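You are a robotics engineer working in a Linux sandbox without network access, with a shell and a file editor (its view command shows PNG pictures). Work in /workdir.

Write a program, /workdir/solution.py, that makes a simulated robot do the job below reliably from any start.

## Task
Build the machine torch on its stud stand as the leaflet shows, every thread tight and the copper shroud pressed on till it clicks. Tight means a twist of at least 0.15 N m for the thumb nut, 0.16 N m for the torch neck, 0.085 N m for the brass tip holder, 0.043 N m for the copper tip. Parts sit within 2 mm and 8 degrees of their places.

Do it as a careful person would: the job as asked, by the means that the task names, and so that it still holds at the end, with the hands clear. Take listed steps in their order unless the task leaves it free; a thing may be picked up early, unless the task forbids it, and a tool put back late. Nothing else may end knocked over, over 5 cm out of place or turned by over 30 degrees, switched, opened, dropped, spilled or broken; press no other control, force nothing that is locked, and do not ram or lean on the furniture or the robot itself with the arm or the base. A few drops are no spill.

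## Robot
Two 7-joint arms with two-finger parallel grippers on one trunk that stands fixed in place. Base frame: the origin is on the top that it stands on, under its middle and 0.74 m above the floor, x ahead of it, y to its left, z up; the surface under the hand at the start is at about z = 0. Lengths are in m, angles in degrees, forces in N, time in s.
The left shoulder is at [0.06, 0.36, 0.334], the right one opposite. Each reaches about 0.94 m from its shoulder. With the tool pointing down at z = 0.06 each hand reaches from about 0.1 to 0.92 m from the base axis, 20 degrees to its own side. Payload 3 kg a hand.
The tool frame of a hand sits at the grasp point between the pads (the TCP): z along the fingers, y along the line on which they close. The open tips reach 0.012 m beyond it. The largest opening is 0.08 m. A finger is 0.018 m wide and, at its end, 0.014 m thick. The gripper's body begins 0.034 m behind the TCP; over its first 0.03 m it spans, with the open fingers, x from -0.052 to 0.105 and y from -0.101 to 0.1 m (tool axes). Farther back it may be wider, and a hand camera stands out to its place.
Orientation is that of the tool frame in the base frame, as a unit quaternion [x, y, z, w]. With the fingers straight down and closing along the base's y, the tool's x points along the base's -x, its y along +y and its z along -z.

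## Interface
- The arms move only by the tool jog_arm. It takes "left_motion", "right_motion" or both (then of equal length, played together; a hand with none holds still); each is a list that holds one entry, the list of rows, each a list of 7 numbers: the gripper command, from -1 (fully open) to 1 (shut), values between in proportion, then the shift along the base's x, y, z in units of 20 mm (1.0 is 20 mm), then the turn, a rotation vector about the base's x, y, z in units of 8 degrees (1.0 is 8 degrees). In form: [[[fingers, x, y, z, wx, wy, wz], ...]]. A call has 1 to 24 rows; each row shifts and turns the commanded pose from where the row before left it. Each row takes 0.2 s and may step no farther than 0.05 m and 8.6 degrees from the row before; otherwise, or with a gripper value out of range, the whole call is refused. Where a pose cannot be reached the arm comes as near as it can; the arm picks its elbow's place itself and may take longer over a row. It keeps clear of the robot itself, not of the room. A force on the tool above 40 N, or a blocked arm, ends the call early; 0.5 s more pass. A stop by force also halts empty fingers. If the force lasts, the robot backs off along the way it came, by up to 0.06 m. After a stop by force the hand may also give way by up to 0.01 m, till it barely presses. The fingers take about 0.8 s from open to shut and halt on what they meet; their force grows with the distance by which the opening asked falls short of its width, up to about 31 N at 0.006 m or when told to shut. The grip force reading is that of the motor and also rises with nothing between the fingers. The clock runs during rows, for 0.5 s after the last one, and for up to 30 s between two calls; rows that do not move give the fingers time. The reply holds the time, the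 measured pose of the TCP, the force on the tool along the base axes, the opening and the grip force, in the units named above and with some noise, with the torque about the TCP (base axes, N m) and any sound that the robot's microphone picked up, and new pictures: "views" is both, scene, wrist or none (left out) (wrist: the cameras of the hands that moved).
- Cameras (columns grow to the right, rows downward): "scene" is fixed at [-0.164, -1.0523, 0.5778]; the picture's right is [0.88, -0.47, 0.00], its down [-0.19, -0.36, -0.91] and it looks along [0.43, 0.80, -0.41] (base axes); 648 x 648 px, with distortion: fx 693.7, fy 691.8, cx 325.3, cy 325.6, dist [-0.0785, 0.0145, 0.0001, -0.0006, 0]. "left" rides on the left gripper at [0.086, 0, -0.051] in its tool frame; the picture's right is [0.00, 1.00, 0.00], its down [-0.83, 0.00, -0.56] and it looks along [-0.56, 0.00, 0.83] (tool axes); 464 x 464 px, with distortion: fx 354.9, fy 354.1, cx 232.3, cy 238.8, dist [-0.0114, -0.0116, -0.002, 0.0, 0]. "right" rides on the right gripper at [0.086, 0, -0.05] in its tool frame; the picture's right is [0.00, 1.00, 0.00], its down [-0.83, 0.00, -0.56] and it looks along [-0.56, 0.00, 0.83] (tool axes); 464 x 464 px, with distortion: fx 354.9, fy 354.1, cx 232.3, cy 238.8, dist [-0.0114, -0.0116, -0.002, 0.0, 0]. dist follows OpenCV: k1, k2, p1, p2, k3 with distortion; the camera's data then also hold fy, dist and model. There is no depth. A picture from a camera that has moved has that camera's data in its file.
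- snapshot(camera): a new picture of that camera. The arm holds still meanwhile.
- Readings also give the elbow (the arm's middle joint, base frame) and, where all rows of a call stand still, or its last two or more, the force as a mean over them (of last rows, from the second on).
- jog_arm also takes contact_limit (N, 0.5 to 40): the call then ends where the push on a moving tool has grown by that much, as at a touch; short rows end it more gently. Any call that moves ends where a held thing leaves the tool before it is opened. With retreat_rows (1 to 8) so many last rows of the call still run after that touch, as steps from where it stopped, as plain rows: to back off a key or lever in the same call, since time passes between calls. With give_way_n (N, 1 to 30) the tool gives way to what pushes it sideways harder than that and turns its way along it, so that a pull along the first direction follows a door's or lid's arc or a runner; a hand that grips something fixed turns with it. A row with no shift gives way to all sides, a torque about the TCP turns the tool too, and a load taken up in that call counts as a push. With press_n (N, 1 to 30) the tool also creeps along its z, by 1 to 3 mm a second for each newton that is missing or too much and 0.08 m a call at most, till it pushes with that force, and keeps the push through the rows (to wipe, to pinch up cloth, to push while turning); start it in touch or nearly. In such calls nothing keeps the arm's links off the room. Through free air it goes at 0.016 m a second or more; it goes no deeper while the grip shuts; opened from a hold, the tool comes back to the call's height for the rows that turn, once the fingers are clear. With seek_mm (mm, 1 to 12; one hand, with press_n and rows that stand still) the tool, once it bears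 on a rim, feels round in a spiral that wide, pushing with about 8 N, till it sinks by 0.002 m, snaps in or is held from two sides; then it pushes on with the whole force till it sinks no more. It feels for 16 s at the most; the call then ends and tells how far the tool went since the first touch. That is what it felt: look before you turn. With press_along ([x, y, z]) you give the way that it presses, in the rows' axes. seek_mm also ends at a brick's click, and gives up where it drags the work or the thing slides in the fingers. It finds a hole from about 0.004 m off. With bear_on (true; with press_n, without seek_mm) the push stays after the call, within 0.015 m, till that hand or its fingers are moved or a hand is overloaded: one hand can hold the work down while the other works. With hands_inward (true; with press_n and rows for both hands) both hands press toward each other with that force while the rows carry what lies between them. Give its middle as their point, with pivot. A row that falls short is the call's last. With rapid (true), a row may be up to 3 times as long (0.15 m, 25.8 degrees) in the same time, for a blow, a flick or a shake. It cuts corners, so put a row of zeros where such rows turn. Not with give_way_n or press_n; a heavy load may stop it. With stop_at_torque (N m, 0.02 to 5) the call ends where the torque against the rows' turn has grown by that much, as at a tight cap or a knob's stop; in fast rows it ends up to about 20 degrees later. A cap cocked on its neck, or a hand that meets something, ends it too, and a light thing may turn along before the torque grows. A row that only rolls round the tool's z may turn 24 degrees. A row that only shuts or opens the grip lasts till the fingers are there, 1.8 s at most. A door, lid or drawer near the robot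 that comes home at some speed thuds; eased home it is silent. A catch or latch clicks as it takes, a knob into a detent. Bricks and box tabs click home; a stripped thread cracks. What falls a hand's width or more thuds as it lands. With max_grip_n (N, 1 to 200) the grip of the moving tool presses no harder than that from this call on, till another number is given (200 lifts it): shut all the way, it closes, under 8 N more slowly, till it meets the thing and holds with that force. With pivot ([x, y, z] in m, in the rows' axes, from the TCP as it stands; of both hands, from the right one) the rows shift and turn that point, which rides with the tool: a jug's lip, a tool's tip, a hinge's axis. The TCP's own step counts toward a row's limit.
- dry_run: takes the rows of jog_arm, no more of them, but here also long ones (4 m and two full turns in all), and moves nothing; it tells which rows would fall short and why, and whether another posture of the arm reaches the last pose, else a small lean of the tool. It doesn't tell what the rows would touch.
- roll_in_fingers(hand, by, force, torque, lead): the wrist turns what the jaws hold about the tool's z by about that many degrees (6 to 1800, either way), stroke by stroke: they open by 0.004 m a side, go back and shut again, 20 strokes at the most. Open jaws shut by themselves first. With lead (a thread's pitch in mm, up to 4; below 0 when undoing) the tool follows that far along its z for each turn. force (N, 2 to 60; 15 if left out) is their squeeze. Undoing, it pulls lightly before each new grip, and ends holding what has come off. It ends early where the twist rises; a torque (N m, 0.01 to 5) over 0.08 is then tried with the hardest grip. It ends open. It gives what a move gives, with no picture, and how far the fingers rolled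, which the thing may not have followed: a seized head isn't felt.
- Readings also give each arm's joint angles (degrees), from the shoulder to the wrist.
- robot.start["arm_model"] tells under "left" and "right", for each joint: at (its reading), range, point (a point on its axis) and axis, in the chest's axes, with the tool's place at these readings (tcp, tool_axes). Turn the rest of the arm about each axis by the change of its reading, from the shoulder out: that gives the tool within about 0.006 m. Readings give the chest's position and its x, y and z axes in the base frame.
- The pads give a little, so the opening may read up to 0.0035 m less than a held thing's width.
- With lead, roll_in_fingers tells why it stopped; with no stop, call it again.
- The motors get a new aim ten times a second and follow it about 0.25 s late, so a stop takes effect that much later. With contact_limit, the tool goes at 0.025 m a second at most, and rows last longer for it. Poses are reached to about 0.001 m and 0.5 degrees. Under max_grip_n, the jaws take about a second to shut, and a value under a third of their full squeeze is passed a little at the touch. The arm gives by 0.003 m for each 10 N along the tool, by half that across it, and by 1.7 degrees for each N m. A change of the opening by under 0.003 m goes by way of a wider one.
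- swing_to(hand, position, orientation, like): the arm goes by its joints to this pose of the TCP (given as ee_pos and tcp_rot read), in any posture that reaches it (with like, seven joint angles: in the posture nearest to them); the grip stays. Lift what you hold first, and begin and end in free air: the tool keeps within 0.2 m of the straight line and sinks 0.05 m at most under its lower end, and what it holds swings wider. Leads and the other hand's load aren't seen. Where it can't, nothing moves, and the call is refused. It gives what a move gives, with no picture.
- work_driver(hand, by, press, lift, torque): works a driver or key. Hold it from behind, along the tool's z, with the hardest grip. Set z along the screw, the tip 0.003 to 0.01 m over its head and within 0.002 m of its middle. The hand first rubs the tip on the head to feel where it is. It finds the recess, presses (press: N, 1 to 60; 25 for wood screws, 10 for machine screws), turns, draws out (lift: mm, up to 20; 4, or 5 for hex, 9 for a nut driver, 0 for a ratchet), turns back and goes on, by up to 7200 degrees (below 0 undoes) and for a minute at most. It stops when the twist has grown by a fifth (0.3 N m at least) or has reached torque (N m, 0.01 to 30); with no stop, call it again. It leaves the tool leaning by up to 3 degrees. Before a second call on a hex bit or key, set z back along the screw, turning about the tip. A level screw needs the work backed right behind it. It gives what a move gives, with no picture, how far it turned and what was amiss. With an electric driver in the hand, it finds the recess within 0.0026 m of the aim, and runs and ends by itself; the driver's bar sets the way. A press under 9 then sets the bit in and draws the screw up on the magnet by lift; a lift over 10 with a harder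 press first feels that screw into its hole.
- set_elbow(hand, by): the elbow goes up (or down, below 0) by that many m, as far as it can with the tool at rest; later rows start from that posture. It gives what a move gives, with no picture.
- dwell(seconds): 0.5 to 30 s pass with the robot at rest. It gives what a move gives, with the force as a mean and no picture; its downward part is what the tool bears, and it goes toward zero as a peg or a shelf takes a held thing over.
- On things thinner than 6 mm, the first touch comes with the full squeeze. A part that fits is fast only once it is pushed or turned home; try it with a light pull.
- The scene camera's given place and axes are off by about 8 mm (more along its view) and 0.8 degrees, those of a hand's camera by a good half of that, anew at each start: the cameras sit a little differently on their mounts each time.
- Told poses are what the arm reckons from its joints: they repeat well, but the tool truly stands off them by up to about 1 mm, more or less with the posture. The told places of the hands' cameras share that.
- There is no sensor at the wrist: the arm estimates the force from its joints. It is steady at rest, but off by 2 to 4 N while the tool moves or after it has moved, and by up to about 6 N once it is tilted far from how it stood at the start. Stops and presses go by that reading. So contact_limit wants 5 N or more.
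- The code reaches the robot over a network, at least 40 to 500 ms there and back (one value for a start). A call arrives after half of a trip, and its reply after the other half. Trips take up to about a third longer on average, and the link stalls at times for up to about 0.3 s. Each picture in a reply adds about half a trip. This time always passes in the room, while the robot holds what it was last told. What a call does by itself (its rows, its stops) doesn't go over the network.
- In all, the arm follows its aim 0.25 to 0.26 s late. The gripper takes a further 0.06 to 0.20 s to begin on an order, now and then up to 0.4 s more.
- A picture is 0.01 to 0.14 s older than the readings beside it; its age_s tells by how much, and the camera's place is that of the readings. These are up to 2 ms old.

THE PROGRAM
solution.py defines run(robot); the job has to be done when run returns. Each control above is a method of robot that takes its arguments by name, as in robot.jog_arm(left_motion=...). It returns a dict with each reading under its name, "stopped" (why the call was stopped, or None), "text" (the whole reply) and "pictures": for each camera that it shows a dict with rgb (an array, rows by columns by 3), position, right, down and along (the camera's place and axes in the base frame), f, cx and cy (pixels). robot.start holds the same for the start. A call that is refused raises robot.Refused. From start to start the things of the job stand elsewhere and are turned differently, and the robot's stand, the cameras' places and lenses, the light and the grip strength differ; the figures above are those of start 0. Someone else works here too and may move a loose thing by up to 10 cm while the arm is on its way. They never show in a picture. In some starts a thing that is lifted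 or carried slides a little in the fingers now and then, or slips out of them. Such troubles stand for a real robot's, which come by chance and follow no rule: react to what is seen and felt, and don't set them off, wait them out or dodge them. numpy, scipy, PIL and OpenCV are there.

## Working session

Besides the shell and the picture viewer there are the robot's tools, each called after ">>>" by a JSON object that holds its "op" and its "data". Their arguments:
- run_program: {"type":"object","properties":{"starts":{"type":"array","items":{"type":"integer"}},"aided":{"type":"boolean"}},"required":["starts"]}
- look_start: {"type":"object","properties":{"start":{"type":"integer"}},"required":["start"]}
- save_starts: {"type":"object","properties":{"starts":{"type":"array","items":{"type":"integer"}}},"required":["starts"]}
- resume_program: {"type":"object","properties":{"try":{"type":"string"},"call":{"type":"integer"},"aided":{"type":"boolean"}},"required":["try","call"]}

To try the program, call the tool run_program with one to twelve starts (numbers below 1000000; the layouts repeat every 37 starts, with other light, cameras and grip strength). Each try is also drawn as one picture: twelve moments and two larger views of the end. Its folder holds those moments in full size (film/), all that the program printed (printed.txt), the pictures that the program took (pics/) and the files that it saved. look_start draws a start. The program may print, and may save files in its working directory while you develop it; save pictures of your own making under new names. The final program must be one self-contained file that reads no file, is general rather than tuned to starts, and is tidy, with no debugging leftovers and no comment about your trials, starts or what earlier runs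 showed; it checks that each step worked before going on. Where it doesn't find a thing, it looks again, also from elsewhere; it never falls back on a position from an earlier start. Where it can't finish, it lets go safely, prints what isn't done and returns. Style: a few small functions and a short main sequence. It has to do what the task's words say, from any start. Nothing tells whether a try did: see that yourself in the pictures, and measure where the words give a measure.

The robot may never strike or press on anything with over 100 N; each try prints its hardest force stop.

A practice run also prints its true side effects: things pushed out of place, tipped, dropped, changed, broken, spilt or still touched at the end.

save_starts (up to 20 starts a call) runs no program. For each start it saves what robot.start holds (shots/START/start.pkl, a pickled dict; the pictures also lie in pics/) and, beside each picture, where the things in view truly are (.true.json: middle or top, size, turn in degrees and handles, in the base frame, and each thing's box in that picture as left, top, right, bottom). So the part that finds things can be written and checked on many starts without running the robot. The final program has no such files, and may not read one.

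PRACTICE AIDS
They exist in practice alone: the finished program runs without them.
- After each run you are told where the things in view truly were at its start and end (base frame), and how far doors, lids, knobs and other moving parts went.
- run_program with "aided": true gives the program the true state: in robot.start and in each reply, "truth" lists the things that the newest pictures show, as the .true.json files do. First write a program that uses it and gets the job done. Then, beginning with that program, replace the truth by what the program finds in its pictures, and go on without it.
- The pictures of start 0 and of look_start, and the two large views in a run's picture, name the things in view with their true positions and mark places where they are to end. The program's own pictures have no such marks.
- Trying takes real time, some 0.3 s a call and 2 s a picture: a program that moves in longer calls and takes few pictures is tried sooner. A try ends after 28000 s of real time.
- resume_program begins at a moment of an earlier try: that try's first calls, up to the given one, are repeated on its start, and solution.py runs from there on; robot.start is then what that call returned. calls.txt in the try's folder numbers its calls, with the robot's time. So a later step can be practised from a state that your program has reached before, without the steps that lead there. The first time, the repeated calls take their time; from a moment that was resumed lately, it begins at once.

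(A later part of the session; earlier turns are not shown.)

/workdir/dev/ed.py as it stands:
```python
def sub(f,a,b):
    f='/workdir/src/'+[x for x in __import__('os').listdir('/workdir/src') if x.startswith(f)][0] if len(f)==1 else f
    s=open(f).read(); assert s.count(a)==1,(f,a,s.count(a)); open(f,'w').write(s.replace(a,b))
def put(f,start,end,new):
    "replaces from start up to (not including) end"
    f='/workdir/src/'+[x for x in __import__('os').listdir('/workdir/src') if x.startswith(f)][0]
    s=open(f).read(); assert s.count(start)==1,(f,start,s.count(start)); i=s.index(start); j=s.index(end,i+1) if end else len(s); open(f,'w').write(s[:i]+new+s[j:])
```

```bash
cd /workdir; ls dev; ls runs | awk -F_ '{print $1}' | uniq -c | tr '\n' ' '; echo; grep -l "roll_in_fingers\|dwell" runs/*/log.txt | tr '\n' ' '; echo; grep -h "roll_in_fingers" runs/*/log.txt | cut -c1-420 | head -40
```

```text
at.py
cmp.py
cols.py
cons.py
cover.py
crops.py
data.py
dbg.py
dbg2.py
dims.py
dims2.py
e1.py
e2.py
e3.py
e4.py
e5.py
e6.py
e7.py
e8.py
e9.py
ed.py
f.sh
fake.py
fk.sh
guard.py
harness.py
inhand.py
lg.sh
lib0.py
load.py
lowrate.py
main.py
mont.py
nutc.py
nutf.py
nutset.py
nuttest.py
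nuttest2.py
off.py
pads.py
pads2.py
pads3.py
parts.py
refus.py
replay.py
sh.py
tf.sh
tfind.py
tm.py
truth.py
verify.py
viz.py
why.py
x.py
      1 004       1 005       2 006       1 007       1 008       1 009       1 010       1 011       1 012       1 013       1 014       1 015       1 016       1 017       1 018       1 019       8 020       1 021       1 022      12 023      12 024      12 025       1 026       1 027      12 028       4 029      12 030      12 031      12 032      12 033 
runs/011_start24/log.txt runs/013_start24/log.txt 
#315 t=576.4 rt=101 roll_in_fingers {'hand': 'left', 'by': 720, 'force': 15, 'torque': 0.17, 'lead': 1.0} p=[0.2901, -0.0268, 0.0959] F=[0.7, 0.2, -0.9] M=[0.1, 0.05, -0.12] g=0.0338 0.0N  {'fingers rolled': 720.0, 'strokes': 5} 
#317 t=626.0 rt=154 roll_in_fingers {'hand': 'left', 'by': 720, 'force': 15, 'torque': 0.17, 'lead': 1.0} p=[0.2901, -0.0275, 0.0954] F=[-0.9, 0.5, -0.5] M=[0.07, -0.11, -0.06] g=0.0328 0.0N  {'fingers rolled': 720.0, 'strokes': 5} 
#353 t=654.7 rt=122 roll_in_fingers {'hand': 'left', 'by': 1800, 'force': 15, 'torque': 0.18, 'lead': 1.0} p=[0.2903, -0.0274, 0.0862] F=[0.9, 0.7, -0.6] M=[-0.07, 0.08, -0.22] g=0.033 0.0N  {'fingers rolled': 1040.0, 'strokes': 7} 
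```

```bash
cd /workdir; for e in 5 6 7 8 9; do echo "=== e$e"; cat dev/e$e.py | cut -c1-200 | head -50; done; for r in 012 013 014 015 016; do echo == $r; ls runs | grep ^$r; tail -40 runs/${r}_*/log.txt | cut -c1-260; done | head -200
```

```text
=== e5
def drop_on(cell,A,kind,z,entry):
    D=pose([0.2902,0.0197,z]); goal=hover2(cell,A,D,entry-z+0.02); lower(cell,A,goal,entry-z+0.003); return D
def run(robot):
    robot=Logged(robot,424); cell,ex=restore(robot,'015_start24',424); L,R=cell.arms; boards(cell); A=L
    cell.things[-1].T=pose([0.2902,0.0197,0.0721])
    pick(cell,A,get(cell,'insulator ring')); leave(cell,A,drop_on(cell,A,'insulator ring',0.1398,0.156))
    pick(cell,A,get(cell,'brass tip holder')); screw(cell,A,'brass tip holder',pose([0.2902,0.0197,0.156]),1.0,0.12)
    close_ups(A,np.array([0.29,0.02,0.16]),0.15,2,(25,35,45))
    pick(cell,A,get(cell,'gas diffuser')); leave(cell,A,drop_on(cell,A,'gas diffuser',0.1479,0.172))
    checkpoint(cell,'diffuser')
    pick(cell,A,get(cell,'copper tip')); screw(cell,A,'copper tip',pose([0.2902,0.0197,0.172]),1.0,0.1)
    close_ups(A,np.array([0.29,0.02,0.16]),0.15,2,(25,35,45))
    pick(cell,A,get(cell,'copper shroud')); D=drop_on(cell,A,'copper shroud',0.1398,0.195)
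    checkpoint(cell,'shroud down')
    A.set_fingers(0,max_grip_n=200)
    for k in range(8): A.slide(shifted(A.T,-0.0015*UP))
    leave(cell,A,D)
    close_ups(A,np.array([0.29,0.02,0.16]),0.15,2,(25,35,45))
=== e6
def run(robot):
    robot=Logged(robot,625); cell,ex=restore(robot,'016_start24',625); L,R=cell.arms; A=L; boards(cell)
    note(R.q, R.T[:3,3])
    note(R.travel(np.array([-130,0,0,120,0,60,-45.])), R.T[:3,3])
    Arm.park=lambda s:None
    pick(cell,A,get(cell,'copper shroud')); D=drop_on(cell,A,'copper shroud',0.1398,0.195)
    checkpoint(cell,'shroud down')
    A.set_fingers(0,max_grip_n=200)
    for k in range(8): r=A.slide(shifted(A.T,-0.0015*UP)); note(r['text'][-300:] if k==7 else '')
    checkpoint(cell,'pressed')
    leave(cell,A,D)
    close_ups(A,np.array([0.29,0.02,0.16]),0.15,2,(25,35,45))
    close_ups(A,np.array([0.29,0.02,0.1]),0.25,1,(25,35,45))
    checkpoint(cell,'end')
    # how near may the hands come?
    L.park=None
    M=np.array([0.36,0.0,0.40]); cell.things.append(Thing('room over the table',pose([0.3,0,0])))
    cell.things.pop()
    L.set_fingers(0.02); R.set_fingers(0.034)
    for k,(zl,zr,perp) in enumerate((([0,-1,0],[0,1,0],True),([0,-0.9,-0.43],[0,0.9,-0.43],False),([0,-0.7,-0.7],[0,0.7,-0.7],False))):
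        zl,zr=unit(zl),unit(zr)
        TL=frame(M-0.08*zl,zl,UP); TR=frame(M-0.08*zr,zr,[-1,0,0] if perp else UP)
        note('CASE',k,L.go_to_any([TL]),R.go_to_any([TR]))
        L.slide(frame(M-0.006*zl,zl,UP))
        rows=[[1-R.opening/0.04,*(zr*0.2).tolist(),0,0,0]]*20
        r=robot.dry_run(right_motion=[rows]); note(r['text'])
        r=R.jog(rows[:15 if k else 18],contact_limit=6); note('at',(M-R.T[:3,3])@zr); look(L); look(R)
        r=R.jog([[1-R.opening/0.04,*(-zr*1.5).tolist(),0,0,0]]*3); L.slide(TL)
=== e7
def run(robot):
    robot=Logged(robot); cell=Cell(robot); clutter=Thing('clutter',pose([0.3,0,0])); cell.things=[clutter,Thing("leaflet's strip",pose([0.57,0,0]))]
    note('CAL'); leaflet,views=read_leaflet(cell)
    cell.things=[leaflet,clutter]
    note('SURVEY'); survey(cell); checkpoint(cell,'survey')
=== e8
def probe(cell,arm,goal,n=24,label=''):
    T=arm.T; shift=goal[:3,3]-T[:3,3]
    rows=[[1-arm.opening/0.04,*(shift/n/0.02).tolist(),0,0,0]]*n
    r=cell.robot.dry_run(**{arm.side+'_motion':[rows]})
    trail,good=arm.follow(arm.q[None],goal[None],n)
    P,rr=arm.body(trail[0],arm.opening); Po,ro=arm.other.body(arm.other.q,arm.other.opening)
    D=np.linalg.norm(P[:,7:,None]-Po[0][None,None],axis=-1)-rr[7:,None]-ro
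    nf=len(LINK_RADII)+2*len(FINGER_BALLS)
    note('PROBE',label,r['text'][:420].replace('\n',' | '))
    note('  gaps',[(k+1,round(D[k].min()*1000),tuple(int(v) for v in np.add(np.unravel_index(D[k].argmin(),D[k].shape),(7,0)))) for k in range(1,n,2)],'fingers',len(LINK_RADII),nf)
def run(robot):
    robot=Logged(robot,671); cell,ex=restore(robot,'019_start24',671); L,R=cell.arms; boards(cell)
    L.set_fingers(0.03); R.set_fingers(0.03)
    for q1 in (-160,-90):
        note(R.travel(np.array([q1,10,0,110,0,60,-45.])), R.T[:3,3])
        for z,tilt,x in ((0.03,0,[1,0,0]),(0.03,20,[1,0,0]),(0.03,-30,[-1,0,0]),(0.03,0,[0,1,0])):
            zz=turn([0,1,0],abs(tilt))@-UP
            T=frame([0.30,-0.36,0.09],zz,x)
            if L.go_to_any([T]) is None: note('no go',z,tilt,x); continue
            T=L.T
            # dry rows: first leave the board, then toward the base
            L.slide(frame([0.235,-0.36,0.06],zz,x)) if q1<-100 else None
            probe(cell,L,frame([0.115,-0.36,z],zz,x),label=(q1,z,tilt,x,L.T[:3,3]))
            L.slide(T)
    M=np.array([0.36,0.0,0.40]); L.set_fingers(0.012); R.set_fingers(0.02)
    for k,(zl,xl,zr,xr) in enumerate((([0,-0.7,-0.7],[0,0.7,-0.7],[0,0.7,-0.7],[0,-0.7,-0.7]),([0,-0.7,-0.7],[0,0.7,-0.7],[0,0.7,-0.7],[-1,0,0]),([0,-0.87,-0.5],[0,0.7,-0.7],[0,0.87,-0.5],[-1,0,0]))):
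        zl,zr=unit(zl),unit(zr)
        TL=frame(M-0.09*zl,zl,xl); TR=frame(M-0.09*zr,zr,xr)
        note('CASE',k,L.go_to_any([TL]),R.go_to_any([TR]))
        L.slide(frame(M-0.007*zl,zl,xl))
        probe(cell,R,frame(M+0.006*zr,zr,xr),label=k); L.slide(TL)
=== e9
def run(robot):
    robot=Logged(robot,671); cell,ex=restore(robot,'019_start24',671); L,R=cell.arms; boards(cell)
    L.set_fingers(0.03); R.set_fingers(0.03); out=[]
    for arm in (L,R):
        note(arm.other.travel(np.array([-150,5,0,120,0,60,-45.])))
        for b,z,tilt,up,yaw in ((0,.02,0,0,0),(0,.02,25,0,0),(0,.03,33,0,0),(0,.065,50,0,0),(0,.02,40,1,0),(0,.02,25,0,35),(45,.02,25,0,0),(70,.02,25,0,0),(-30,.02,25,0,0),(0,.02,0,0,50)):
            Rz=turn(UP,b+yaw); ori=Rz@frame([0,0,0],turn([0,1,0],tilt)@-UP,[-1 if up else 1,0,0])[:3,:3]
            T=pose(R.foot+heading(b)*0.185+(z+0.04)*UP,ori)
            i,Q=arm.chain.postures(T[None]); ok=False
            c=arm.effort(Q)-np.minimum(arm.robot_gap(Q),0.04)*100 if len(Q) else []
            for k in np.argsort(c)[:3]:
                if arm.travel(Q[k]): ok=True; break
            if not ok: note('no go',arm.side,b,z,tilt,up,yaw,len(Q)); continue
            T=arm.T; g=1-arm.opening/0.04
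            rows=[[g,0,0,-2,0,0,0]]+[[g,*(-heading(b)*0.2).tolist(),0,0,0]]*23
            r=robot.dry_run(**{arm.side+'_motion':[rows]}); import re
            m=re.search(r'\(row (\d+): ([^;]*)',r['text']); n=int(m.group(1)) if m else 25
            G=shifted(T,-0.04*UP-heading(b)*0.004*(n-1.5))
            trail,good=arm.follow(arm.q[None],G[None],12); q=trail[0,-1]
            P,rr=arm.body(q,arm.opening,G); Po,ro=R.body(R.q if arm is L else q,0.03)
            D=np.linalg.norm(P[0,16:,None]-Po[0][None,:9],axis=-1)-rr[16:,None]-ro[:9]
            note('PROBE',arm.side,b,z,tilt,up,yaw,'row',n,m and m.group(2),'r',round(np.linalg.norm((G[:2,3]-R.foot[:2]))*1000),'gap',round(D.min()*1000),np.add(np.unravel_index(D.argmin(),D.shape),(1
            out.append((arm.side,G,q,R.q,m and m.group(2)))
    import pickle; pickle.dump(out,open('probes.pkl','wb'))
== 012
012_start24
   turned 9.5 q [ 15.9  17.4  39.  145.  -26.5  24.5 -86.9]
#341 t=579.1 rt=84 jog_arm {'left_motion': '2x[1.0, -0.0, 0.0, -0.003, -0.007, 0.005, -0.625]'} p=[0.2901, -0.0275, 0.0863] F=[-0.3, 0.3, 2.7] M=[0.1, -0.04, -0.03] g=0.021 12.8N   
   turned 9.9 q [ 14.   17.9  40.6 145.  -28.4  24.5 -95.4]
#342 t=580.4 rt=87 jog_arm {'left_motion': '2x[1.0, -0.0, 0.0, -0.003, -0.005, 0.004, -0.625]'} p=[0.2901, -0.0275, 0.0862] F=[1.2, 0.4, 3.4] M=[0.07, 0.18, -0.11] g=0.021 12.7N   
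   turned 10.2 q [  13.7   18.1   40.9  144.8  -29.    24.9 -105.2]
#343 t=581.7 rt=89 jog_arm {'left_motion': '2x[1.0, -0.0, 0.0, -0.003, -0.005, 0.006, -0.625]'} p=[0.2901, -0.0275, 0.0862] F=[-1.5, 1.1, 3.2] M=[0.01, -0.02, -0.06] g=0.021 12.9N   
   turned 9.9 q [  11.9   18.6   42.6  144.7  -30.9   25.3 -113.7]
#344 t=583.0 rt=92 jog_arm {'left_motion': '2x[1.0, -0.0, 0.0, -0.003, -0.003, 0.007, -0.625]'} p=[0.2901, -0.0274, 0.0861] F=[-0.3, 1.7, 4.6] M=[-0.03, 0.18, -0.14] g=0.021 12.8N   
   turned 10.0 q [   9.6   19.4   44.5  144.5  -32.4   25.9 -122.6]
#345 t=584.3 rt=95 jog_arm {'left_motion': '2x[1.0, -0.0, 0.0, -0.003, -0.005, 0.007, -0.625]'} p=[0.2901, -0.0274, 0.0861] F=[-0.9, 2.7, 7.4] M=[0.01, -0.04, -0.03] g=0.021 13.1N   
   turned 9.8 q [   7.8   20.1   46.2  144.3  -34.4   26.4 -131. ]
#346 t=585.5 rt=98 jog_arm {'left_motion': '2x[1.0, -0.0, 0.0, -0.003, -0.004, 0.008, -0.625]'} p=[0.2901, -0.0274, 0.086] F=[-1.1, 3.8, 7.4] M=[0.0, 0.03, 0.02] g=0.021 12.8N   
   turned 10.1 q [   5.7   21.    48.   144.   -36.2   27.1 -139.9]
#347 t=586.8 rt=101 jog_arm {'left_motion': '2x[1.0, -0.0, 0.0, -0.003, -0.003, 0.008, -0.625]'} p=[0.2901, -0.0274, 0.0859] F=[-0.4, 5.0, 7.3] M=[0.05, -0.13, -0.08] g=0.021 12.5N   
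   turned 9.7 q [   4.    21.9   49.6  143.7  -38.2   28.1 -148.2]
#348 t=588.1 rt=104 jog_arm {'left_motion': '2x[1.0, -0.0, 0.0, -0.003, -0.003, 0.011, -0.625]'} p=[0.2902, -0.0275, 0.0859] F=[-1.7, 2.4, 7.2] M=[0.1, -0.05, 0.0] g=0.021 13.3N   
   turned 10.5 q [   2.    22.9   51.4  143.5  -40.3   28.7 -157.1]
#349 t=589.4 rt=107 jog_arm {'left_motion': '2x[1.0, -0.0, 0.0, -0.003, -0.002, 0.01, -0.625]'} p=[0.2902, -0.0274, 0.0859] F=[-1.5, 2.9, 6.8] M=[0.11, -0.05, -0.09] g=0.021 13.0N   
   turned 10.0 q [  -0.1   24.1   53.2  143.3  -42.1   29.6 -166. ]
#350 t=590.7 rt=110 jog_arm {'left_motion': '2x[1.0, -0.0, 0.0, -0.003, -0.005, 0.01, -0.625]'} p=[0.2901, -0.0275, 0.0858] F=[-1.7, 2.4, 6.5] M=[-0.01, -0.11, -0.1] g=0.021 12.4N   
   turned 9.8 q [  -1.9   25.3   54.9  143.   -44.1   30.5 -174.5]
#351 t=592.0 rt=112 jog_arm {'left_motion': '2x[1.0, -0.0, 0.0, -0.003, -0.006, 0.01, -0.625]'} p=[0.2902, -0.0275, 0.0858] F=[-1.5, 3.9, 7.4] M=[-0.02, 0.01, 0.08] g=0.021 12.4N   
   turned 9.7 q [  -3.6   26.4   56.4  142.8  -46.1   31.4 -182.9]
#352 t=593.2 rt=116 jog_arm {'left_motion': '2x[1.0, -0.0, 0.0, -0.003, -0.005, 0.011, -0.625]'} p=[0.2902, -0.0275, 0.0857] F=[-0.9, 4.6, 9.0] M=[-0.1, -0.02, -0.02] g=0.021 12.8N   
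   turned 10.3 q [  -5.4   27.9   58.   142.5  -48.1   32.5 -192. ]
#353 t=594.5 rt=119 jog_arm {'left_motion': '2x[1.0, -0.0, 0.0, -0.003, -0.007, 0.009, -0.625]'} p=[0.2902, -0.0275, 0.0856] F=[0.1, 4.0, 9.4] M=[0.13, 0.03, -0.05] g=0.021 12.6N   
   turned 9.8 q [  -6.8   29.2   59.4  142.2  -50.    33.6 -200.6]
#354 t=595.8 rt=122 jog_arm {'left_motion': '2x[1.0, -0.0, 0.0, -0.003, -0.006, 0.011, -0.625]'} p=[0.2902, -0.0276, 0.0855] F=[-0.2, 3.3, 8.5] M=[0.02, 0.05, -0.18] g=0.021 12.7N   
   turned 10.0 q [ -10.8   33.4   63.2  141.5  -55.5   37.2 -207. ]
#355 t=597.1 rt=125 jog_arm {'left_motion': '2x[1.0, -0.0, 0.0, -0.003, -0.004, 0.012, -0.625]'} p=[0.2902, -0.0276, 0.0856] F=[1.3, 4.6, 8.6] M=[-0.04, -0.03, -0.04] g=0.021 13.0N   
   turned 9.9 q [ -20.6   51.1   73.2  139.5  -71.5   52.4 -208.6]
#356 t=598.4 rt=128 jog_arm {'left_motion': '2x[1.0, -0.0, 0.0, -0.003, -0.004, 0.012, -0.625]'} p=[0.2904, -0.0277, 0.0857] F=[-0.7, 5.5, 6.9] M=[0.01, -0.03, 0.01] g=0.021 13.2N  {'left hand out of reach, approached as far as the arm can': 'row 2 (row 2: joi
   turned 4.3 q [ -27.6   80.9   82.2  138.5  -88.9   78.7 -209. ]
#357 t=599.5 rt=131 jog_arm {'left_motion': '2x[1.0, -0.0, 0.0, -0.003, -0.007, 0.009, -0.625]'} p=[0.2904, -0.0277, 0.0856] F=[-0.2, 6.5, 8.2] M=[0.0, -0.06, 0.0] g=0.021 13.6N  {'left hand out of reach, approached as far as the arm can': 'row 1 (row 1: joint
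   turned -0.0 q [ -27.5   80.9   82.2  138.5  -88.9   78.7 -208.9]
#358 t=600.6 rt=133 jog_arm {'left_motion': '2x[1.0, -0.0, 0.0, -0.003, -0.007, 0.011, -0.625]'} p=[0.2904, -0.0277, 0.0856] F=[-1.4, 6.0, 7.8] M=[0.02, -0.11, -0.04] g=0.021 12.9N  {'left hand out of reach, approached as far as the arm can': 'row 1 (row 1: jo
   turned 0.0 q [ -27.5   80.9   82.2  138.5  -88.8   78.8 -209. ]
#359 t=601.6 rt=136 jog_arm {'left_motion': '2x[1.0, -0.0, 0.0, -0.003, -0.007, 0.011, -0.625]'} p=[0.2904, -0.0278, 0.0856] F=[-1.4, 6.8, 6.9] M=[-0.13, -0.09, -0.09] g=0.021 13.3N  {'left hand out of reach, approached as far as the arm can': 'row 1 (row 1: j
   turned 0.0 q [ -27.5   80.9   82.2  138.5  -88.8   78.7 -209. ]
#360 t=None rt=138 snapshot {'camera': 'left'}   
== 013
013_start24
#404 t=710.6 rt=211 jog_arm {'left_motion': '1x[1.0, 0.0, 0.0, 0.0, 0.0, 0.0, 0.0]'} p=[0.2903, -0.0272, 0.0854] F=[-0.5, 0.8, -0.2] M=[-0.04, -0.12, -0.1] g=0.0215 12.4N   
#405 t=711.7 rt=213 jog_arm {'left_motion': '1x[1.0, 0.0, 0.0, 0.0, 0.0, 0.0, 0.0]'} p=[0.2903, -0.0272, 0.0854] F=[-0.4, 0.9, -0.2] M=[-0.03, -0.11, -0.09] g=0.0215 12.6N   
#406 t=712.8 rt=215 jog_arm {'left_motion': '1x[1.0, 0.0, 0.0, 0.0, 0.0, 0.0, 0.0]'} p=[0.2903, -0.0272, 0.0854] F=[-0.2, 0.8, 0.1] M=[-0.03, -0.07, -0.11] g=0.0215 12.9N   
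#407 t=713.8 rt=217 jog_arm {'left_motion': '1x[1.0, 0.0, 0.0, 0.0, 0.0, 0.0, 0.0]'} p=[0.2903, -0.0272, 0.0854] F=[-0.6, 0.9, 0.4] M=[-0.05, -0.12, -0.11] g=0.0215 12.6N   
#408 t=714.9 rt=219 jog_arm {'left_motion': '1x[1.0, 0.0, 0.0, 0.0, 0.0, 0.0, 0.0]'} p=[0.2903, -0.0272, 0.0854] F=[-0.5, 1.0, 0.3] M=[-0.04, -0.08, -0.1] g=0.0215 12.9N   
   MZ [-0.0163 -0.085  -0.105 ] [0.0291 0.0312 0.0087]
#409 t=716.0 rt=220 jog_arm {'left_motion': '1x[1.0, -0.0, 0.0, -0.0, -0.001, 0.004, -0.25]'} p=[0.2902, -0.0272, 0.0854] F=[0.9, 0.4, -0.1] M=[-0.07, -0.01, -0.03] g=0.0215 12.7N   
   turned 1.9 q [  -6.6   28.8   59.1  142.4  -50.2   33.2 -158.9]
#410 t=717.1 rt=222 jog_arm {'left_motion': '1x[1.0, 0.0, 0.0, 0.0, 0.0, 0.0, 0.0]'} p=[0.2902, -0.0272, 0.0854] F=[0.7, 0.5, -0.5] M=[-0.05, 0.01, -0.08] g=0.0215 12.4N   
#411 t=718.2 rt=224 jog_arm {'left_motion': '1x[1.0, 0.0, 0.0, 0.0, 0.0, 0.0, 0.0]'} p=[0.2902, -0.0272, 0.0854] F=[0.7, 0.6, -0.4] M=[-0.04, 0.03, -0.07] g=0.0215 12.8N   
#412 t=719.2 rt=226 jog_arm {'left_motion': '1x[1.0, 0.0, 0.0, 0.0, 0.0, 0.0, 0.0]'} p=[0.2902, -0.0272, 0.0854] F=[0.7, 0.2, -0.4] M=[-0.02, 0.0, -0.08] g=0.0215 12.8N   
#413 t=720.3 rt=228 jog_arm {'left_motion': '1x[1.0, 0.0, 0.0, 0.0, 0.0, 0.0, 0.0]'} p=[0.2902, -0.0272, 0.0854] F=[0.7, 0.1, -0.6] M=[0.01, 0.0, -0.07] g=0.0215 13.0N   
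#414 t=721.4 rt=230 jog_arm {'left_motion': '1x[1.0, 0.0, 0.0, 0.0, 0.0, 0.0, 0.0]'} p=[0.2903, -0.0272, 0.0854] F=[1.6, 0.5, -1.3] M=[-0.01, 0.08, -0.09] g=0.0215 12.4N   
#415 t=722.5 rt=232 jog_arm {'left_motion': '1x[1.0, 0.0, 0.0, 0.0, 0.0, 0.0, 0.0]'} p=[0.2903, -0.0272, 0.0854] F=[1.8, 0.4, -1.2] M=[0.0, 0.1, -0.08] g=0.0215 12.5N   
#416 t=723.6 rt=234 jog_arm {'left_motion': '1x[1.0, 0.0, 0.0, 0.0, 0.0, 0.0, 0.0]'} p=[0.2903, -0.0272, 0.0854] F=[2.4, 1.4, -1.2] M=[-0.09, 0.15, -0.11] g=0.0215 12.5N   
#417 t=724.7 rt=236 jog_arm {'left_motion': '1x[1.0, 0.0, 0.0, 0.0, 0.0, 0.0, 0.0]'} p=[0.2903, -0.0272, 0.0854] F=[2.6, 1.1, -1.5] M=[-0.06, 0.2, -0.11] g=0.0215 12.9N   
   MZ [-0.0325  0.0713 -0.0863] [0.0315 0.0701 0.0149]
#418 t=725.8 rt=239 jog_arm {'left_motion': '1x[1.0, -0.0, 0.0, -0.0, -0.001, 0.004, -0.25]'} p=[0.2903, -0.0272, 0.0854] F=[0.3, -0.8, -1.3] M=[0.13, -0.11, -0.06] g=0.0215 12.5N   
   turned 2.0 q [  -6.8   29.    59.4  142.4  -50.5   33.4 -160.7]
< truncated lines 175-181 >
...ion': '1x[1.0, 0.0, 0.0, 0.0, 0.0, 0.0, 0.0]'} p=[0.2903, -0.0272, 0.0854] F=[0.8, -1.0, -0.8] M=[0.15, 0.0, -0.1] g=0.0215 12.7N   
#426 t=734.4 rt=256 jog_arm {'left_motion': '1x[1.0, 0.0, 0.0, 0.0, 0.0, 0.0, 0.0]'} p=[0.2903, -0.0272, 0.0854] F=[0.8, -1.2, -0.7] M=[0.17, -0.01, -0.1] g=0.0215 12.9N   
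   MZ [ 0.155  -0.05   -0.0975] [0.02   0.0328 0.012 ]
#427 t=736.1 rt=260 jog_arm {'left_motion': '4x[1.0, -0.0, 0.0, -0.0, -0.001, 0.011, -0.625]'} p=[0.2903, -0.0272, 0.0854] F=[-0.8, -1.3, -0.6] M=[0.06, -0.1, -0.07] g=0.0215 12.5N   
   turned 20.1 q [  -9.6   31.8   62.   141.9  -54.3   35.7 -178.4]
#428 t=737.2 rt=263 jog_arm {'left_motion': '1x[1.0, 0.0, 0.0, 0.0, 0.0, 0.0, 0.0]'} p=[0.2903, -0.0272, 0.0854] F=[-0.1, -1.2, -0.5] M=[0.11, -0.01, -0.05] g=0.0215 13.0N   
#429 t=738.3 rt=265 jog_arm {'left_motion': '1x[1.0, 0.0, 0.0, 0.0, 0.0, 0.0, 0.0]'} p=[0.2903, -0.0272, 0.0854] F=[0.0, -0.5, -0.7] M=[0.06, -0.04, -0.04] g=0.0215 12.9N   
#430 t=739.4 rt=267 jog_arm {'left_motion': '1x[1.0, 0.0, 0.0, 0.0, 0.0, 0.0, 0.0]'} p=[0.2903, -0.0272, 0.0854] F=[0.0, -0.5, -0.6] M=[0.04, -0.03, -0.03] g=0.0215 13.0N   
#431 t=740.5 rt=269 jog_arm {'left_motion': '1x[1.0, 0.0, 0.0, 0.0, 0.0, 0.0, 0.0]'} p=[0.2903, -0.0272, 0.0854] F=[0.2, -0.5, -0.7] M=[0.04, -0.03, -0.03] g=0.0215 13.0N   
#432 t=741.5 rt=271 jog_arm {'left_motion': '1x[1.0, 0.0, 0.0, 0.0, 0.0, 0.0, 0.0]'} p=[0.2903, -0.0272, 0.0854] F=[0.2, -0.9, -0.7] M=[0.06, -0.03, -0.02] g=0.0215 12.9N   
#433 t=742.6 rt=274 jog_arm {'left_motion': '1x[1.0, 0.0, 0.0, 0.0, 0.0, 0.0, 0.0]'} p=[0.2903, -0.0272, 0.0854] F=[-0.3, -0.7, -0.8] M=[0.05, -0.08, -0.05] g=0.0215 13.0N   
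#434 t=743.7 rt=276 jog_arm {'left_motion': '1x[1.0, 0.0, 0.0, 0.0, 0.0, 0.0, 0.0]'} p=[0.2903, -0.0272, 0.0854] F=[0.1, -0.6, -0.6] M=[0.05, -0.02, -0.04] g=0.0215 12.7N   
#435 t=744.8 rt=278 jog_arm {'left_motion': '1x[1.0, 0.0, 0.0, 0.0, 0.0, 0.0, 0.0]'} p=[0.2903, -0.0272, 0.0854] F=[0.2, -0.8, -1.0] M=[0.07, -0.01, -0.03] g=0.0215 12.9N   
   MZ [ 0.06   -0.0312 -0.0362] [0.0212 0.0209 0.0099]
#436 t=None rt=280 snapshot {'camera': 'left'}   
== 014
014_start24
   P 80 0.2 0.0207 [-0.7, -0.7, -0.1]  []
#401 t=716.0 rt=140 jog_arm {'left_motion': '2x[1.0, 0.0, 0.0, 0.0, -0.004, 0.008, -0.625]'} p=[0.2905, -0.0274, 0.0862] F=[1.0, -0.4, -0.7] M=[-0.03, -0.04, 0.1] g=0.0211 33.2N  {'stops so far': '3, the hardest at 46 N'} 
   P 90 0.1 0.0211 [1.0, -0.4, -0.7]  []
#402 t=717.3 rt=144 jog_arm {'left_motion': '2x[1.0, 0.0, 0.0, 0.0, -0.004, 0.009, -0.625]'} p=[0.2906, -0.0273, 0.0863] F=[1.0, 0.3, -1.0] M=[0.08, 0.11, -0.19] g=0.0209 32.9N  {'stops so far': '3, the hardest at 46 N'} 
   P 100 -0.19 0.0209 [1.0, 0.3, -1.0]  []
#403 t=718.5 rt=148 jog_arm {'left_motion': '2x[1.0, 0.0, 0.0, 0.0, -0.006, 0.006, -0.625]'} p=[0.2909, -0.0273, 0.0861] F=[1.9, -4.7, -1.5] M=[-0.01, 0.07, 0.18] g=0.0207 33.2N  {'stops so far': '3, the hardest at 46 N'} 
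   P 110 0.18 0.0207 [1.9, -4.7, -1.5]  []
#404 t=719.8 rt=153 jog_arm {'left_motion': '2x[1.0, 0.0, 0.0, 0.0, -0.004, 0.007, -0.625]'} p=[0.2902, -0.0276, 0.086] F=[2.1, -3.3, -0.6] M=[0.22, -0.01, 0.26] g=0.0211 32.9N  {'stops so far': '3, the hardest at 46 N'} 
   P 120 0.26 0.0211 [2.1, -3.3, -0.6]  []
#405 t=721.1 rt=157 jog_arm {'left_motion': '2x[1.0, 0.0, 0.0, 0.0, -0.003, 0.007, -0.625]'} p=[0.2903, -0.0276, 0.086] F=[1.7, -3.0, -1.7] M=[-0.12, 0.06, -0.01] g=0.021 32.8N  {'stops so far': '3, the hardest at 46 N'} 
   P 130 -0.01 0.021 [1.7, -3.0, -1.7]  []
#406 t=722.4 rt=161 jog_arm {'left_motion': '2x[1.0, 0.0, 0.0, 0.0, -0.006, 0.007, -0.625]'} p=[0.2901, -0.0276, 0.0861] F=[0.4, -0.7, 1.2] M=[0.22, -0.17, 0.07] g=0.0207 32.8N  {'stops so far': '3, the hardest at 46 N'} 
   P 140 0.07 0.0207 [0.4, -0.7, 1.2]  []
#407 t=723.7 rt=166 jog_arm {'left_motion': '2x[1.0, 0.0, 0.0, 0.0, -0.007, 0.009, -0.625]'} p=[0.2902, -0.0276, 0.0861] F=[1.0, -3.4, -0.5] M=[-0.16, 0.03, -0.05] g=0.021 32.8N  {'stops so far': '3, the hardest at 46 N'} 
   P 150 -0.05 0.021 [1.0, -3.4, -0.5]  []
#408 t=725.0 rt=170 jog_arm {'left_motion': '2x[1.0, 0.0, 0.0, 0.0, -0.005, 0.006, -0.625]'} p=[0.2901, -0.0275, 0.0861] F=[0.5, -1.0, -0.2] M=[0.03, 0.09, -0.08] g=0.021 32.9N  {'stops so far': '3, the hardest at 46 N'} 
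   P 160 -0.08 0.021 [0.5, -1.0, -0.2]  []
#409 t=726.2 rt=174 jog_arm {'left_motion': '2x[1.0, 0.0, 0.0, 0.0, -0.006, 0.008, -0.625]'} p=[0.2903, -0.0276, 0.0861] F=[-0.7, 0.3, 0.8] M=[0.12, -0.21, -0.05] g=0.0207 33.3N  {'stops so far': '3, the hardest at 46 N'} 
   P 170 -0.05 0.0207 [-0.7, 0.3, 0.8]  []
#410 t=727.5 rt=179 jog_arm {'left_motion': '2x[1.0, 0.0, 0.0, 0.0, -0.005, 0.007, -0.625]'} p=[0.2901, -0.0274, 0.0861] F=[-1.8, 1.1, -0.4] M=[-0.13, -0.14, 0.01] g=0.021 33.0N  {'stops so far': '3, the hardest at 46 N'} 
   P 180 0.01 0.021 [-1.8, 1.1, -0.4]  []
#411 t=728.8 rt=183 jog_arm {'left_motion': '2x[1.0, 0.0, 0.0, 0.0, -0.004, 0.009, -0.625]'} p=[0.2901, -0.0274, 0.0861] F=[-0.1, -0.3, -2.7] M=[-0.17, 0.13, -0.02] g=0.021 32.8N  {'stops so far': '3, the hardest at 46 N'} 
   P 190 -0.02 0.021 [-0.1, -0.3, -2.7]  []
#412 t=730.1 rt=187 jog_arm {'left_motion': '2x[1.0, 0.0, 0.0, 0.0, -0.005, 0.01, -0.625]'} p=[0.2902, -0.0274, 0.0861] F=[0.6, 3.2, 2.6] M=[-0.18, 0.12, 0.07] g=0.0207 33.2N  {'stops so far': '3, the hardest at 46 N'} 
   P 200 0.07 0.0207 [0.6, 3.2, 2.6]  []
#413 t=731.4 rt=191 jog_arm {'left_motion': '2x[1.0, 0.0, 0.0, 0.0, -0.003, 0.011, -0.625]'} p=[0.2902, -0.0273, 0.0861] F=[1.0, -1.8, 0.1] M=[0.26, 0.11, 0.01] g=0.021 32.4N  {'stops so far': '3, the hardest at 46 N'} 
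   P 210 0.01 0.021 [1.0, -1.8, 0.1]  []
#414 t=732.7 rt=195 jog_arm {'left_motion': '2x[1.0, 0.0, 0.0, 0.0, -0.004, 0.011, -0.625]'} p=[0.2903, -0.0273, 0.086] F=[0.6, -0.8, -1.1] M=[0.11, 0.08, 0.02] g=0.021 32.9N  {'stops so far': '3, the hardest at 46 N'} 
   P 220 0.02 0.021 [0.6, -0.8, -1.1]  []
#415 t=734.0 rt=200 jog_arm {'left_motion': '2x[1.0, 0.0, 0.0, 0.0, -0.005, 0.011, -0.625]'} p=[0.2903, -0.0272, 0.0861] F=[-0.2, -0.5, -1.8] M=[0.05, -0.01, 0.05] g=0.0207 33.0N  {'stops so far': '3, the hardest at 46 N'} 
   P 230 0.05 0.0207 [-0.2, -0.5, -1.8]  []
#416 t=735.3 rt=204 jog_arm {'left_motion': '2x[1.0, 0.0, 0.0, 0.0, -0.002, 0.012, -0.625]'} p=[0.2904, -0.0271, 0.086] F=[0.0, 0.2, -0.1] M=[0.06, 0.05, 0.13] g=0.021 33.0N  {'stops so far': '3, the hardest at 46 N'} 
   P 240 0.13 0.021 [0.0, 0.2, -0.1]  []
#417 t=736.5 rt=208 jog_arm {'left_motion': '2x[1.0, 0.0, 0.0, 0.0, -0.002, 0.011, -0.625]'} p=[0.2905, -0.0272, 0.086] F=[0.2, 0.9, -0.9] M=[0.05, 0.16, -0.05] g=0.0211 32.4N  {'stops so far': '3, the hardest at 46 N'} 
   P 250 -0.05 0.0211 [0.2, 0.9, -0.9]  []
#418 t=737.9 rt=213 jog_arm {'left_motion': '2x[1.0, 0.0, 0.0, 0.0, -0.003, 0.01, -0.625]'} p=[0.2905, -0.0274, 0.0861] F=[1.3, 1.1, -0.3] M=[-0.04, -0.05, 0.12] g=0.0207 32.7N  {'stops so far': '3, the hardest at 46 N'} 
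   P 260 0.12 0.0207 [1.3, 1.1, -0.3]  []
#419 t=739.2 rt=217 jog_arm {'left_motion': '2x[1.0, 0.0, 0.0, 0.0, -0.001, 0.012, -0.625]'} p=[0.2902, -0.0277, 0.0861] F=[-0.6, -2.9, -0.3] M=[0.29, -0.1, 0.2] g=0.021 33.3N  {'stops so far': '3, the hardest at 46 N'} 
   P 270 0.2 0.021 [-0.6, -2.9, -0.3]  []
#420 t=None rt=219 snapshot {'camera': 'left'}   
== 015
015_start24
HEIGHT torch neck [292.76  19.56  72.39] axis [0.0001 0.     1.    ] yaw 1.40 -24.4
#404 t=758.1 rt=170 jog_arm {'left_motion': '1x[1.0, 0.0, 0.0, 0.0, 0.0, 0.0, 0.0]', 'max_grip_n': 20} p=[0.2918, 0.0205, 0.1381] F=[-4.3, 2.3, 1.0] M=[0.05, -0.07, -0.1] g=0.0265 18.2N   
#405 t=760.4 rt=176 jog_arm {'left_motion': '10x[1.0, -0.0, 0.0, -0.004, -0.008, 0.004, -3.0]', 'stop_at_torque': 0.15} p=[0.291, 0.0194, 0.137] F=[-2.6, 2.3, -0.1] M=[-0.07, -0.04, -0.21] g=0.0263 17.7N STOP 8 (left hand): the torque grew by the amount asked 
   turned 137.4 q [ 37.4  -0.6  18.5 153.8   1.3  27.4 -43.5]
CHECKPOINT seated torch neck 405
#406 t=761.6 rt=179 jog_arm {'left_motion': '1x[0.12, 0.0, 0.0, 0.0, 0.0, 0.0, 0.0]'} p=[0.2916, 0.0192, 0.1372] F=[-0.3, 0.1, -0.1] M=[-0.13, -0.18, -0.12] g=0.0353 0.1N   
#407 t=763.5 rt=180 jog_arm {'left_motion': '5x[0.12, 0.0, -0.0, 0.0, 0.037, -0.015, 3.0]'} p=[0.2916, 0.0195, 0.1373] F=[0.3, -0.2, -0.6] M=[0.07, 0.02, -0.06] g=0.0353 0.1N   
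   turned -120.5 q [ 35.7  -0.6  20.2 153.8   1.2  27.5  77.4]
#408 t=None rt=181 snapshot {'camera': 'left'}   
HEIGHT torch neck [291.62  19.53  74.44] axis [-0. -0.  1.] yaw 3.08 -20.1
#409 t=765.6 rt=183 jog_arm {'left_motion': '1x[1.0, 0.0, 0.0, 0.0, 0.0, 0.0, 0.0]', 'max_grip_n': 200} p=[0.2912, 0.0199, 0.1372] F=[0.2, 2.5, 0.7] M=[0.07, 0.0, -0.14] g=0.0263 33.3N   
#410 t=766.9 rt=185 jog_arm {'left_motion': '2x[1.0, 0.0, 0.0, 0.0, -0.005, 0.002, -0.5]'} p=[0.2913, 0.0197, 0.1372] F=[0.0, 3.0, -0.1] M=[0.03, 0.15, 0.24] g=0.0263 32.5N   
   P 8 0.24 0.0263 [0.0, 3.0, -0.1]  []
#411 t=768.2 rt=188 jog_arm {'left_motion': '2x[1.0, 0.0, 0.0, 0.0, -0.006, 0.003, -0.5]'} p=[0.2914, 0.0196, 0.1371] F=[-0.7, 3.5, 0.4] M=[0.08, -0.03, 0.22] g=0.0262 32.7N   
   P 16 0.22 0.0262 [-0.7, 3.5, 0.4]  []
#412 t=769.5 rt=191 jog_arm {'left_motion': '2x[1.0, 0.0, 0.0, 0.0, -0.006, 0.003, -0.5]'} p=[0.2911, 0.0196, 0.1371] F=[0.0, 2.6, 1.2] M=[0.18, 0.07, 0.24] g=0.0263 33.0N   
   P 24 0.24 0.0263 [0.0, 2.6, 1.2]  []
#413 t=770.8 rt=195 jog_arm {'left_motion': '2x[1.0, 0.0, 0.0, 0.0, -0.007, 0.004, -0.5]'} p=[0.2918, 0.0197, 0.1369] F=[-2.1, 2.0, -0.1] M=[0.09, -0.09, 0.19] g=0.0263 32.6N   
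   P 32 0.19 0.0263 [-2.1, 2.0, -0.1]  []
#414 t=772.0 rt=198 jog_arm {'left_motion': '2x[1.0, 0.0, 0.0, 0.0, -0.008, 0.005, -0.5]'} p=[0.2921, 0.0196, 0.1366] F=[-0.2, 1.3, 0.3] M=[-0.21, -0.01, 0.39] g=0.0262 33.1N   
   P 40 0.39 0.0262 [-0.2, 1.3, 0.3]  []
#415 t=773.3 rt=200 jog_arm {'left_motion': '2x[1.0, 0.0, 0.0, 0.0, -0.008, 0.003, -0.5]'} p=[0.2915, 0.0197, 0.1366] F=[-0.9, 2.4, -0.2] M=[0.05, -0.03, 0.42] g=0.0263 33.1N   
   P 48 0.42 0.0263 [-0.9, 2.4, -0.2]  []
#416 t=774.6 rt=204 jog_arm {'left_motion': '2x[1.0, 0.0, 0.0, 0.0, -0.007, 0.005, -0.5]'} p=[0.2915, 0.0195, 0.1366] F=[1.1, -0.5, 0.1] M=[0.05, 0.12, 0.13] g=0.0262 33.1N   
   P 56 0.13 0.0262 [1.1, -0.5, 0.1]  []
#417 t=775.9 rt=207 jog_arm {'left_motion': '2x[1.0, 0.0, 0.0, 0.0, -0.005, 0.003, -0.5]'} p=[0.2918, 0.0189, 0.1367] F=[0.2, -0.6, 0.1] M=[-0.09, 0.07, 0.49] g=0.0262 32.8N   
   P 64 0.49 0.0262 [0.2, -0.6, 0.1]  []
#418 t=777.2 rt=210 jog_arm {'left_motion': '2x[1.0, 0.0, 0.0, 0.0, -0.006, 0.004, -0.5]'} p=[0.2917, 0.0186, 0.1367] F=[-0.1, -2.1, -0.8] M=[0.14, 0.09, 0.36] g=0.0264 32.3N   
   P 72 0.36 0.0264 [-0.1, -2.1, -0.8]  []
#419 t=778.5 rt=214 jog_arm {'left_motion': '2x[1.0, 0.0, 0.0, 0.0, -0.007, 0.002, -0.5]'} p=[0.2913, 0.0189, 0.1367] F=[-0.5, -1.2, -1.9] M=[0.08, -0.14, 0.12] g=0.0263 32.7N   
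   P 80 0.12 0.0263 [-0.5, -1.2, -1.9]  []
#420 t=779.8 rt=217 jog_arm {'left_motion': '2x[1.0, 0.0, 0.0, 0.0, -0.006, 0.003, -0.5]'} p=[0.2914, 0.0186, 0.1367] F=[0.2, -1.6, -0.4] M=[0.14, -0.12, 0.51] g=0.0262 32.8N   
   P 88 0.51 0.0262 [0.2, -1.6, -0.4]  []
#421 t=781.0 rt=220 jog_arm {'left_motion': '2x[1.0, 0.0, 0.0, 0.0, -0.008, 0.005, -0.5]'} p=[0.2915, 0.0184, 0.1367] F=[-2.0, -2.3, -1.4] M=[0.04, 0.1, 0.25] g=0.0264 32.5N   
   P 96 0.25 0.0264 [-2.0, -2.3, -1.4]  []
#422 t=782.8 rt=223 jog_arm {'left_motion': '1x[0.12, 0.0, 0.0, 0.0, 0.0, 0.0, 0.0]'} p=[0.2913, 0.0193, 0.1367] F=[0.9, 0.5, -1.7] M=[0.01, 0.16, -0.03] g=0.0353 0.1N   
#423 t=None rt=224 snapshot {'camera': 'left'}   
HEIGHT torch neck [290.5   19.64  72.11] axis [-0.0002 -0.0003  1.    ] yaw 2.62 50.8
#424 t=784.9 rt=225 jog_arm {'left_motion': '2x[0.12, 0.0, 0.0, 1.25, 0.0, 0.0, 0.0]'} p=[0.291, 0.019, 0.1868] F=[0.6, -0.5, -0.9] M=[0.04, -0.05, -0.22] g=0.0353 0.1N   
CHECKPOINT done torch neck 424
== 016
016_start24
#614 t=1067.6 rt=511 jog_arm {'left_motion': '1x[1.0, 0.0, 0.0, 0.0, -0.001, -0.004, -0.625]'} p=[0.2901, 0.0197, 0.1852] F=[-1.0, 1.4, -0.8] M=[-0.14, -0.13, 0.1] g=0.009 33.0N   
   P 40 0.1 0.009 [-1.0, 1.4, -0.8]  []
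#615 t=1068.7 rt=514 jog_arm {'left_motion': '1x[1.0, 0.0, 0.0, 0.0, -0.002, -0.006, -0.625]'} p=[0.2901, 0.0198, 0.1852] F=[0.9, 1.0, 0.4] M=[0.01, 0.28, 0.07] g=0.0087 33.2N   
   P 45 0.07 0.0087 [0.9, 1.0, 0.4]  []
#616 t=1069.8 rt=517 jog_arm {'left_motion': '1x[1.0, 0.0, 0.0, 0.0, -0.003, -0.005, -0.625]'} p=[0.2898, 0.0198, 0.1853] F=[-0.2, 0.4, -1.1] M=[0.03, 0.09, 0.01] g=0.009 32.8N   
   P 50 0.01 0.009 [-0.2, 0.4, -1.1]  []
#617 t=1070.9 rt=520 jog_arm {'left_motion': '1x[1.0, 0.0, 0.0, 0.0, -0.001, -0.008, -0.625]'} p=[0.2898, 0.0199, 0.1853] F=[1.7, 1.1, -1.0] M=[0.0, 0.1, -0.03] g=0.009 32.8N   
   P 55 -0.03 0.009 [1.7, 1.1, -1.0]  []
#618 t=1072.0 rt=523 jog_arm {'left_motion': '1x[1.0, 0.0, 0.0, 0.0, -0.003, -0.008, -0.625]'} p=[0.2898, 0.02, 0.1853] F=[0.4, 0.9, -1.1] M=[0.04, 0.06, -0.02] g=0.0089 32.9N   
   P 60 -0.02 0.0089 [0.4, 0.9, -1.1]  []
#619 t=1073.0 rt=525 jog_arm {'left_motion': '1x[1.0, 0.0, 0.0, 0.0, -0.001, -0.006, -0.625]'} p=[0.2897, 0.0201, 0.1853] F=[0.7, 0.8, -0.7] M=[-0.02, 0.06, -0.09] g=0.009 32.5N   
   P 65 -0.09 0.009 [0.7, 0.8, -0.7]  []
#620 t=1074.1 rt=528 jog_arm {'left_motion': '1x[1.0, 0.0, 0.0, 0.0, -0.002, -0.005, -0.625]'} p=[0.2898, 0.0199, 0.1853] F=[-0.3, 0.4, -0.3] M=[0.04, 0.03, -0.09] g=0.009 32.7N   
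   P 70 -0.09 0.009 [-0.3, 0.4, -0.3]  []
#621 t=1075.2 rt=530 jog_arm {'left_motion': '1x[1.0, 0.0, 0.0, 0.0, -0.003, -0.01, -0.625]'} p=[0.2898, 0.02, 0.1853] F=[1.6, 0.4, -0.3] M=[0.08, 0.23, 0.03] g=0.0088 32.7N   
   P 75 0.03 0.0088 [1.6, 0.4, -0.3]  []
#622 t=1076.4 rt=534 jog_arm {'left_motion': '1x[1.0, 0.0, 0.0, 0.0, -0.003, -0.006, -0.625]'} p=[0.2897, 0.02, 0.1853] F=[1.4, 3.0, -0.1] M=[-0.11, 0.26, 0.07] g=0.0089 32.9N   
   P 80 0.07 0.0089 [1.4, 3.0, -0.1]  []
#623 t=1078.6 rt=537 jog_arm {'left_motion': '1x[0.543, 0.0, 0.0, 0.0, 0.0, 0.0, 0.0]'} p=[0.2899, 0.0194, 0.1853] F=[1.5, 0.4, -1.9] M=[0.0, 0.23, -0.07] g=0.0181 0.1N   
#624 t=None rt=538 snapshot {'camera': 'left'}   
HEIGHT copper tip [290.31  19.57 157.03] axis [-0.  0.  1.] yaw 1.14 -1.2
#625 t=1080.5 rt=539 jog_arm {'left_motion': '2x[0.543, 0.0, 0.0, 1.25, 0.0, 0.0, 0.0]'} p=[0.2895, 0.0199, 0.235] F=[0.9, 0.6, -2.1] M=[0.01, 0.11, -0.16] g=0.0181 0.1N   
CHECKPOINT done copper tip 625
#626 t=1084.0 rt=541 swing_to left[11, -27, 37, 139, 40, 70, -52] p=[0.2718, -0.0137, 0.3415] F=[0.1, 0.2, -1.7] M=[0.03, -0.12, -0.1] g=0.0181 0.1N   
#627 t=1087.3 rt=544 swing_to left[43, 2, 1, 132, 22, 71, -148] p=[0.3266, 0.0196, 0.2242] F=[0.2, -0.5, -2.3] M=[0.11, 0.01, -0.04] g=0.0181 0.1N   
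#628 t=None rt=545 snapshot {'camera': 'left'}   
#629 t=1089.9 rt=547 swing_to left[57, 9, 0, 121, -2, 80, -182] p=[0.308, -0.012, 0.2242] F=[1.6, 1.7, -1.6] M=[0.11, 0.24, 0.04] g=0.0181 0.1N   
#630 t=None rt=548 snapshot {'camera': 'left'}   
LOOK copper shroud
#631 t=1093.4 rt=551 swing_to left[76, 31, 0, 112, 9, 40, -110] p=[0.1949, -0.24, 0.1029] F=[1.4, -0.2, -1.7] M=[0.01, 0.18, -0.03] g=0.0181 0.0N   
```

```bash
cd /workdir; grep CHECKPOINT runs/033_start245/log.txt | tr '\n' ';' | cut -c1-900; echo; grep -B1 "   twist" runs/033_start245/log.txt | grep "^#" | cut -c1-30; grep -h "stop_at_torque" runs/01[1-6]_*/log.txt | sed -e 's/.*motion.: .\([0-9]*x\).*stop_at_torque.: \([0-9.]*\).* g=\([0-9.]*\) \([0-9.]*N\)\(.\{0,9\}\).*/\1 \2 \3 \4 \5/' | tr '\n' '|' | cut -c1-2500
```

```text
CHECKPOINT clear_the_stand  cpu=45 95;CHECKPOINT mount insulating plate cpu=77 95;CHECKPOINT mount spring housing cpu=95 172;CHECKPOINT mount die spring cpu=108 216;CHECKPOINT mount die spring cpu=118 258;CHECKPOINT mount die spring cpu=129 303;CHECKPOINT mount die spring cpu=145 403;CHECKPOINT mount neck plate cpu=157 457;CHECKPOINT mount thumb nut cpu=174 508;CHECKPOINT mount thumb nut cpu=197 645;CHECKPOINT clear_the_stand  cpu=217 812;CHECKPOINT mount torch neck cpu=241 812;CHECKPOINT mount insulator ring cpu=261 909;CHECKPOINT mount brass tip holder cpu=270 968;CHECKPOINT mount gas diffuser cpu=283 1080;CHECKPOINT mount copper tip cpu=291 1120;CHECKPOINT mount copper shroud cpu=301 1221;

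#640 t=1078.0 rt=1824 jog_arm 
#807 t=1339.2 rt=2140 jog_arm 
#904 t=1513.9 rt=2475 jog_arm 
#1075 t=1793.5 rt=2967 jog_arm
#1216 t=2001.1 rt=3369 jog_arm
2x 0.1 0.021 13.3N    |10x 0.1 0.0207 16.1N    |10x 0.1 0.0208 13.4N    |10x 0.1 0.021 12.6N    |10x 0.1 0.021 12.9N    |5x 0.1 0.021 13.3N    |10x 0.15 0.0262 32.6N    |10x 0.15 0.0266 19.1N    |10x 0.15 0.0263 19.3N    |10x 0.15 0.0264 19.3N    |10x 0.15 0.0263 17.7N  STOP 8 (|10x 0.12 0.0124 16.6N    |10x 0.12 0.013 19.2N    |10x 0.12 0.0132 19.1N    |10x 0.12 0.0124 17.4N    |10x 0.12 0.0128 18.5N  STOP 8 (|10x 0.1 0.0093 15.8N  STOP 2 (|10x 0.1 0.0092 19.8N    |10x 0.1 0.0092 19.1N    |10x 0.1 0.0092 19.4N    |10x 0.1 0.0092 20.0N    |10x 0.1 0.0091 19.9N    |10x 0.1 0.0092 20.4N  STOP 5 (|
```

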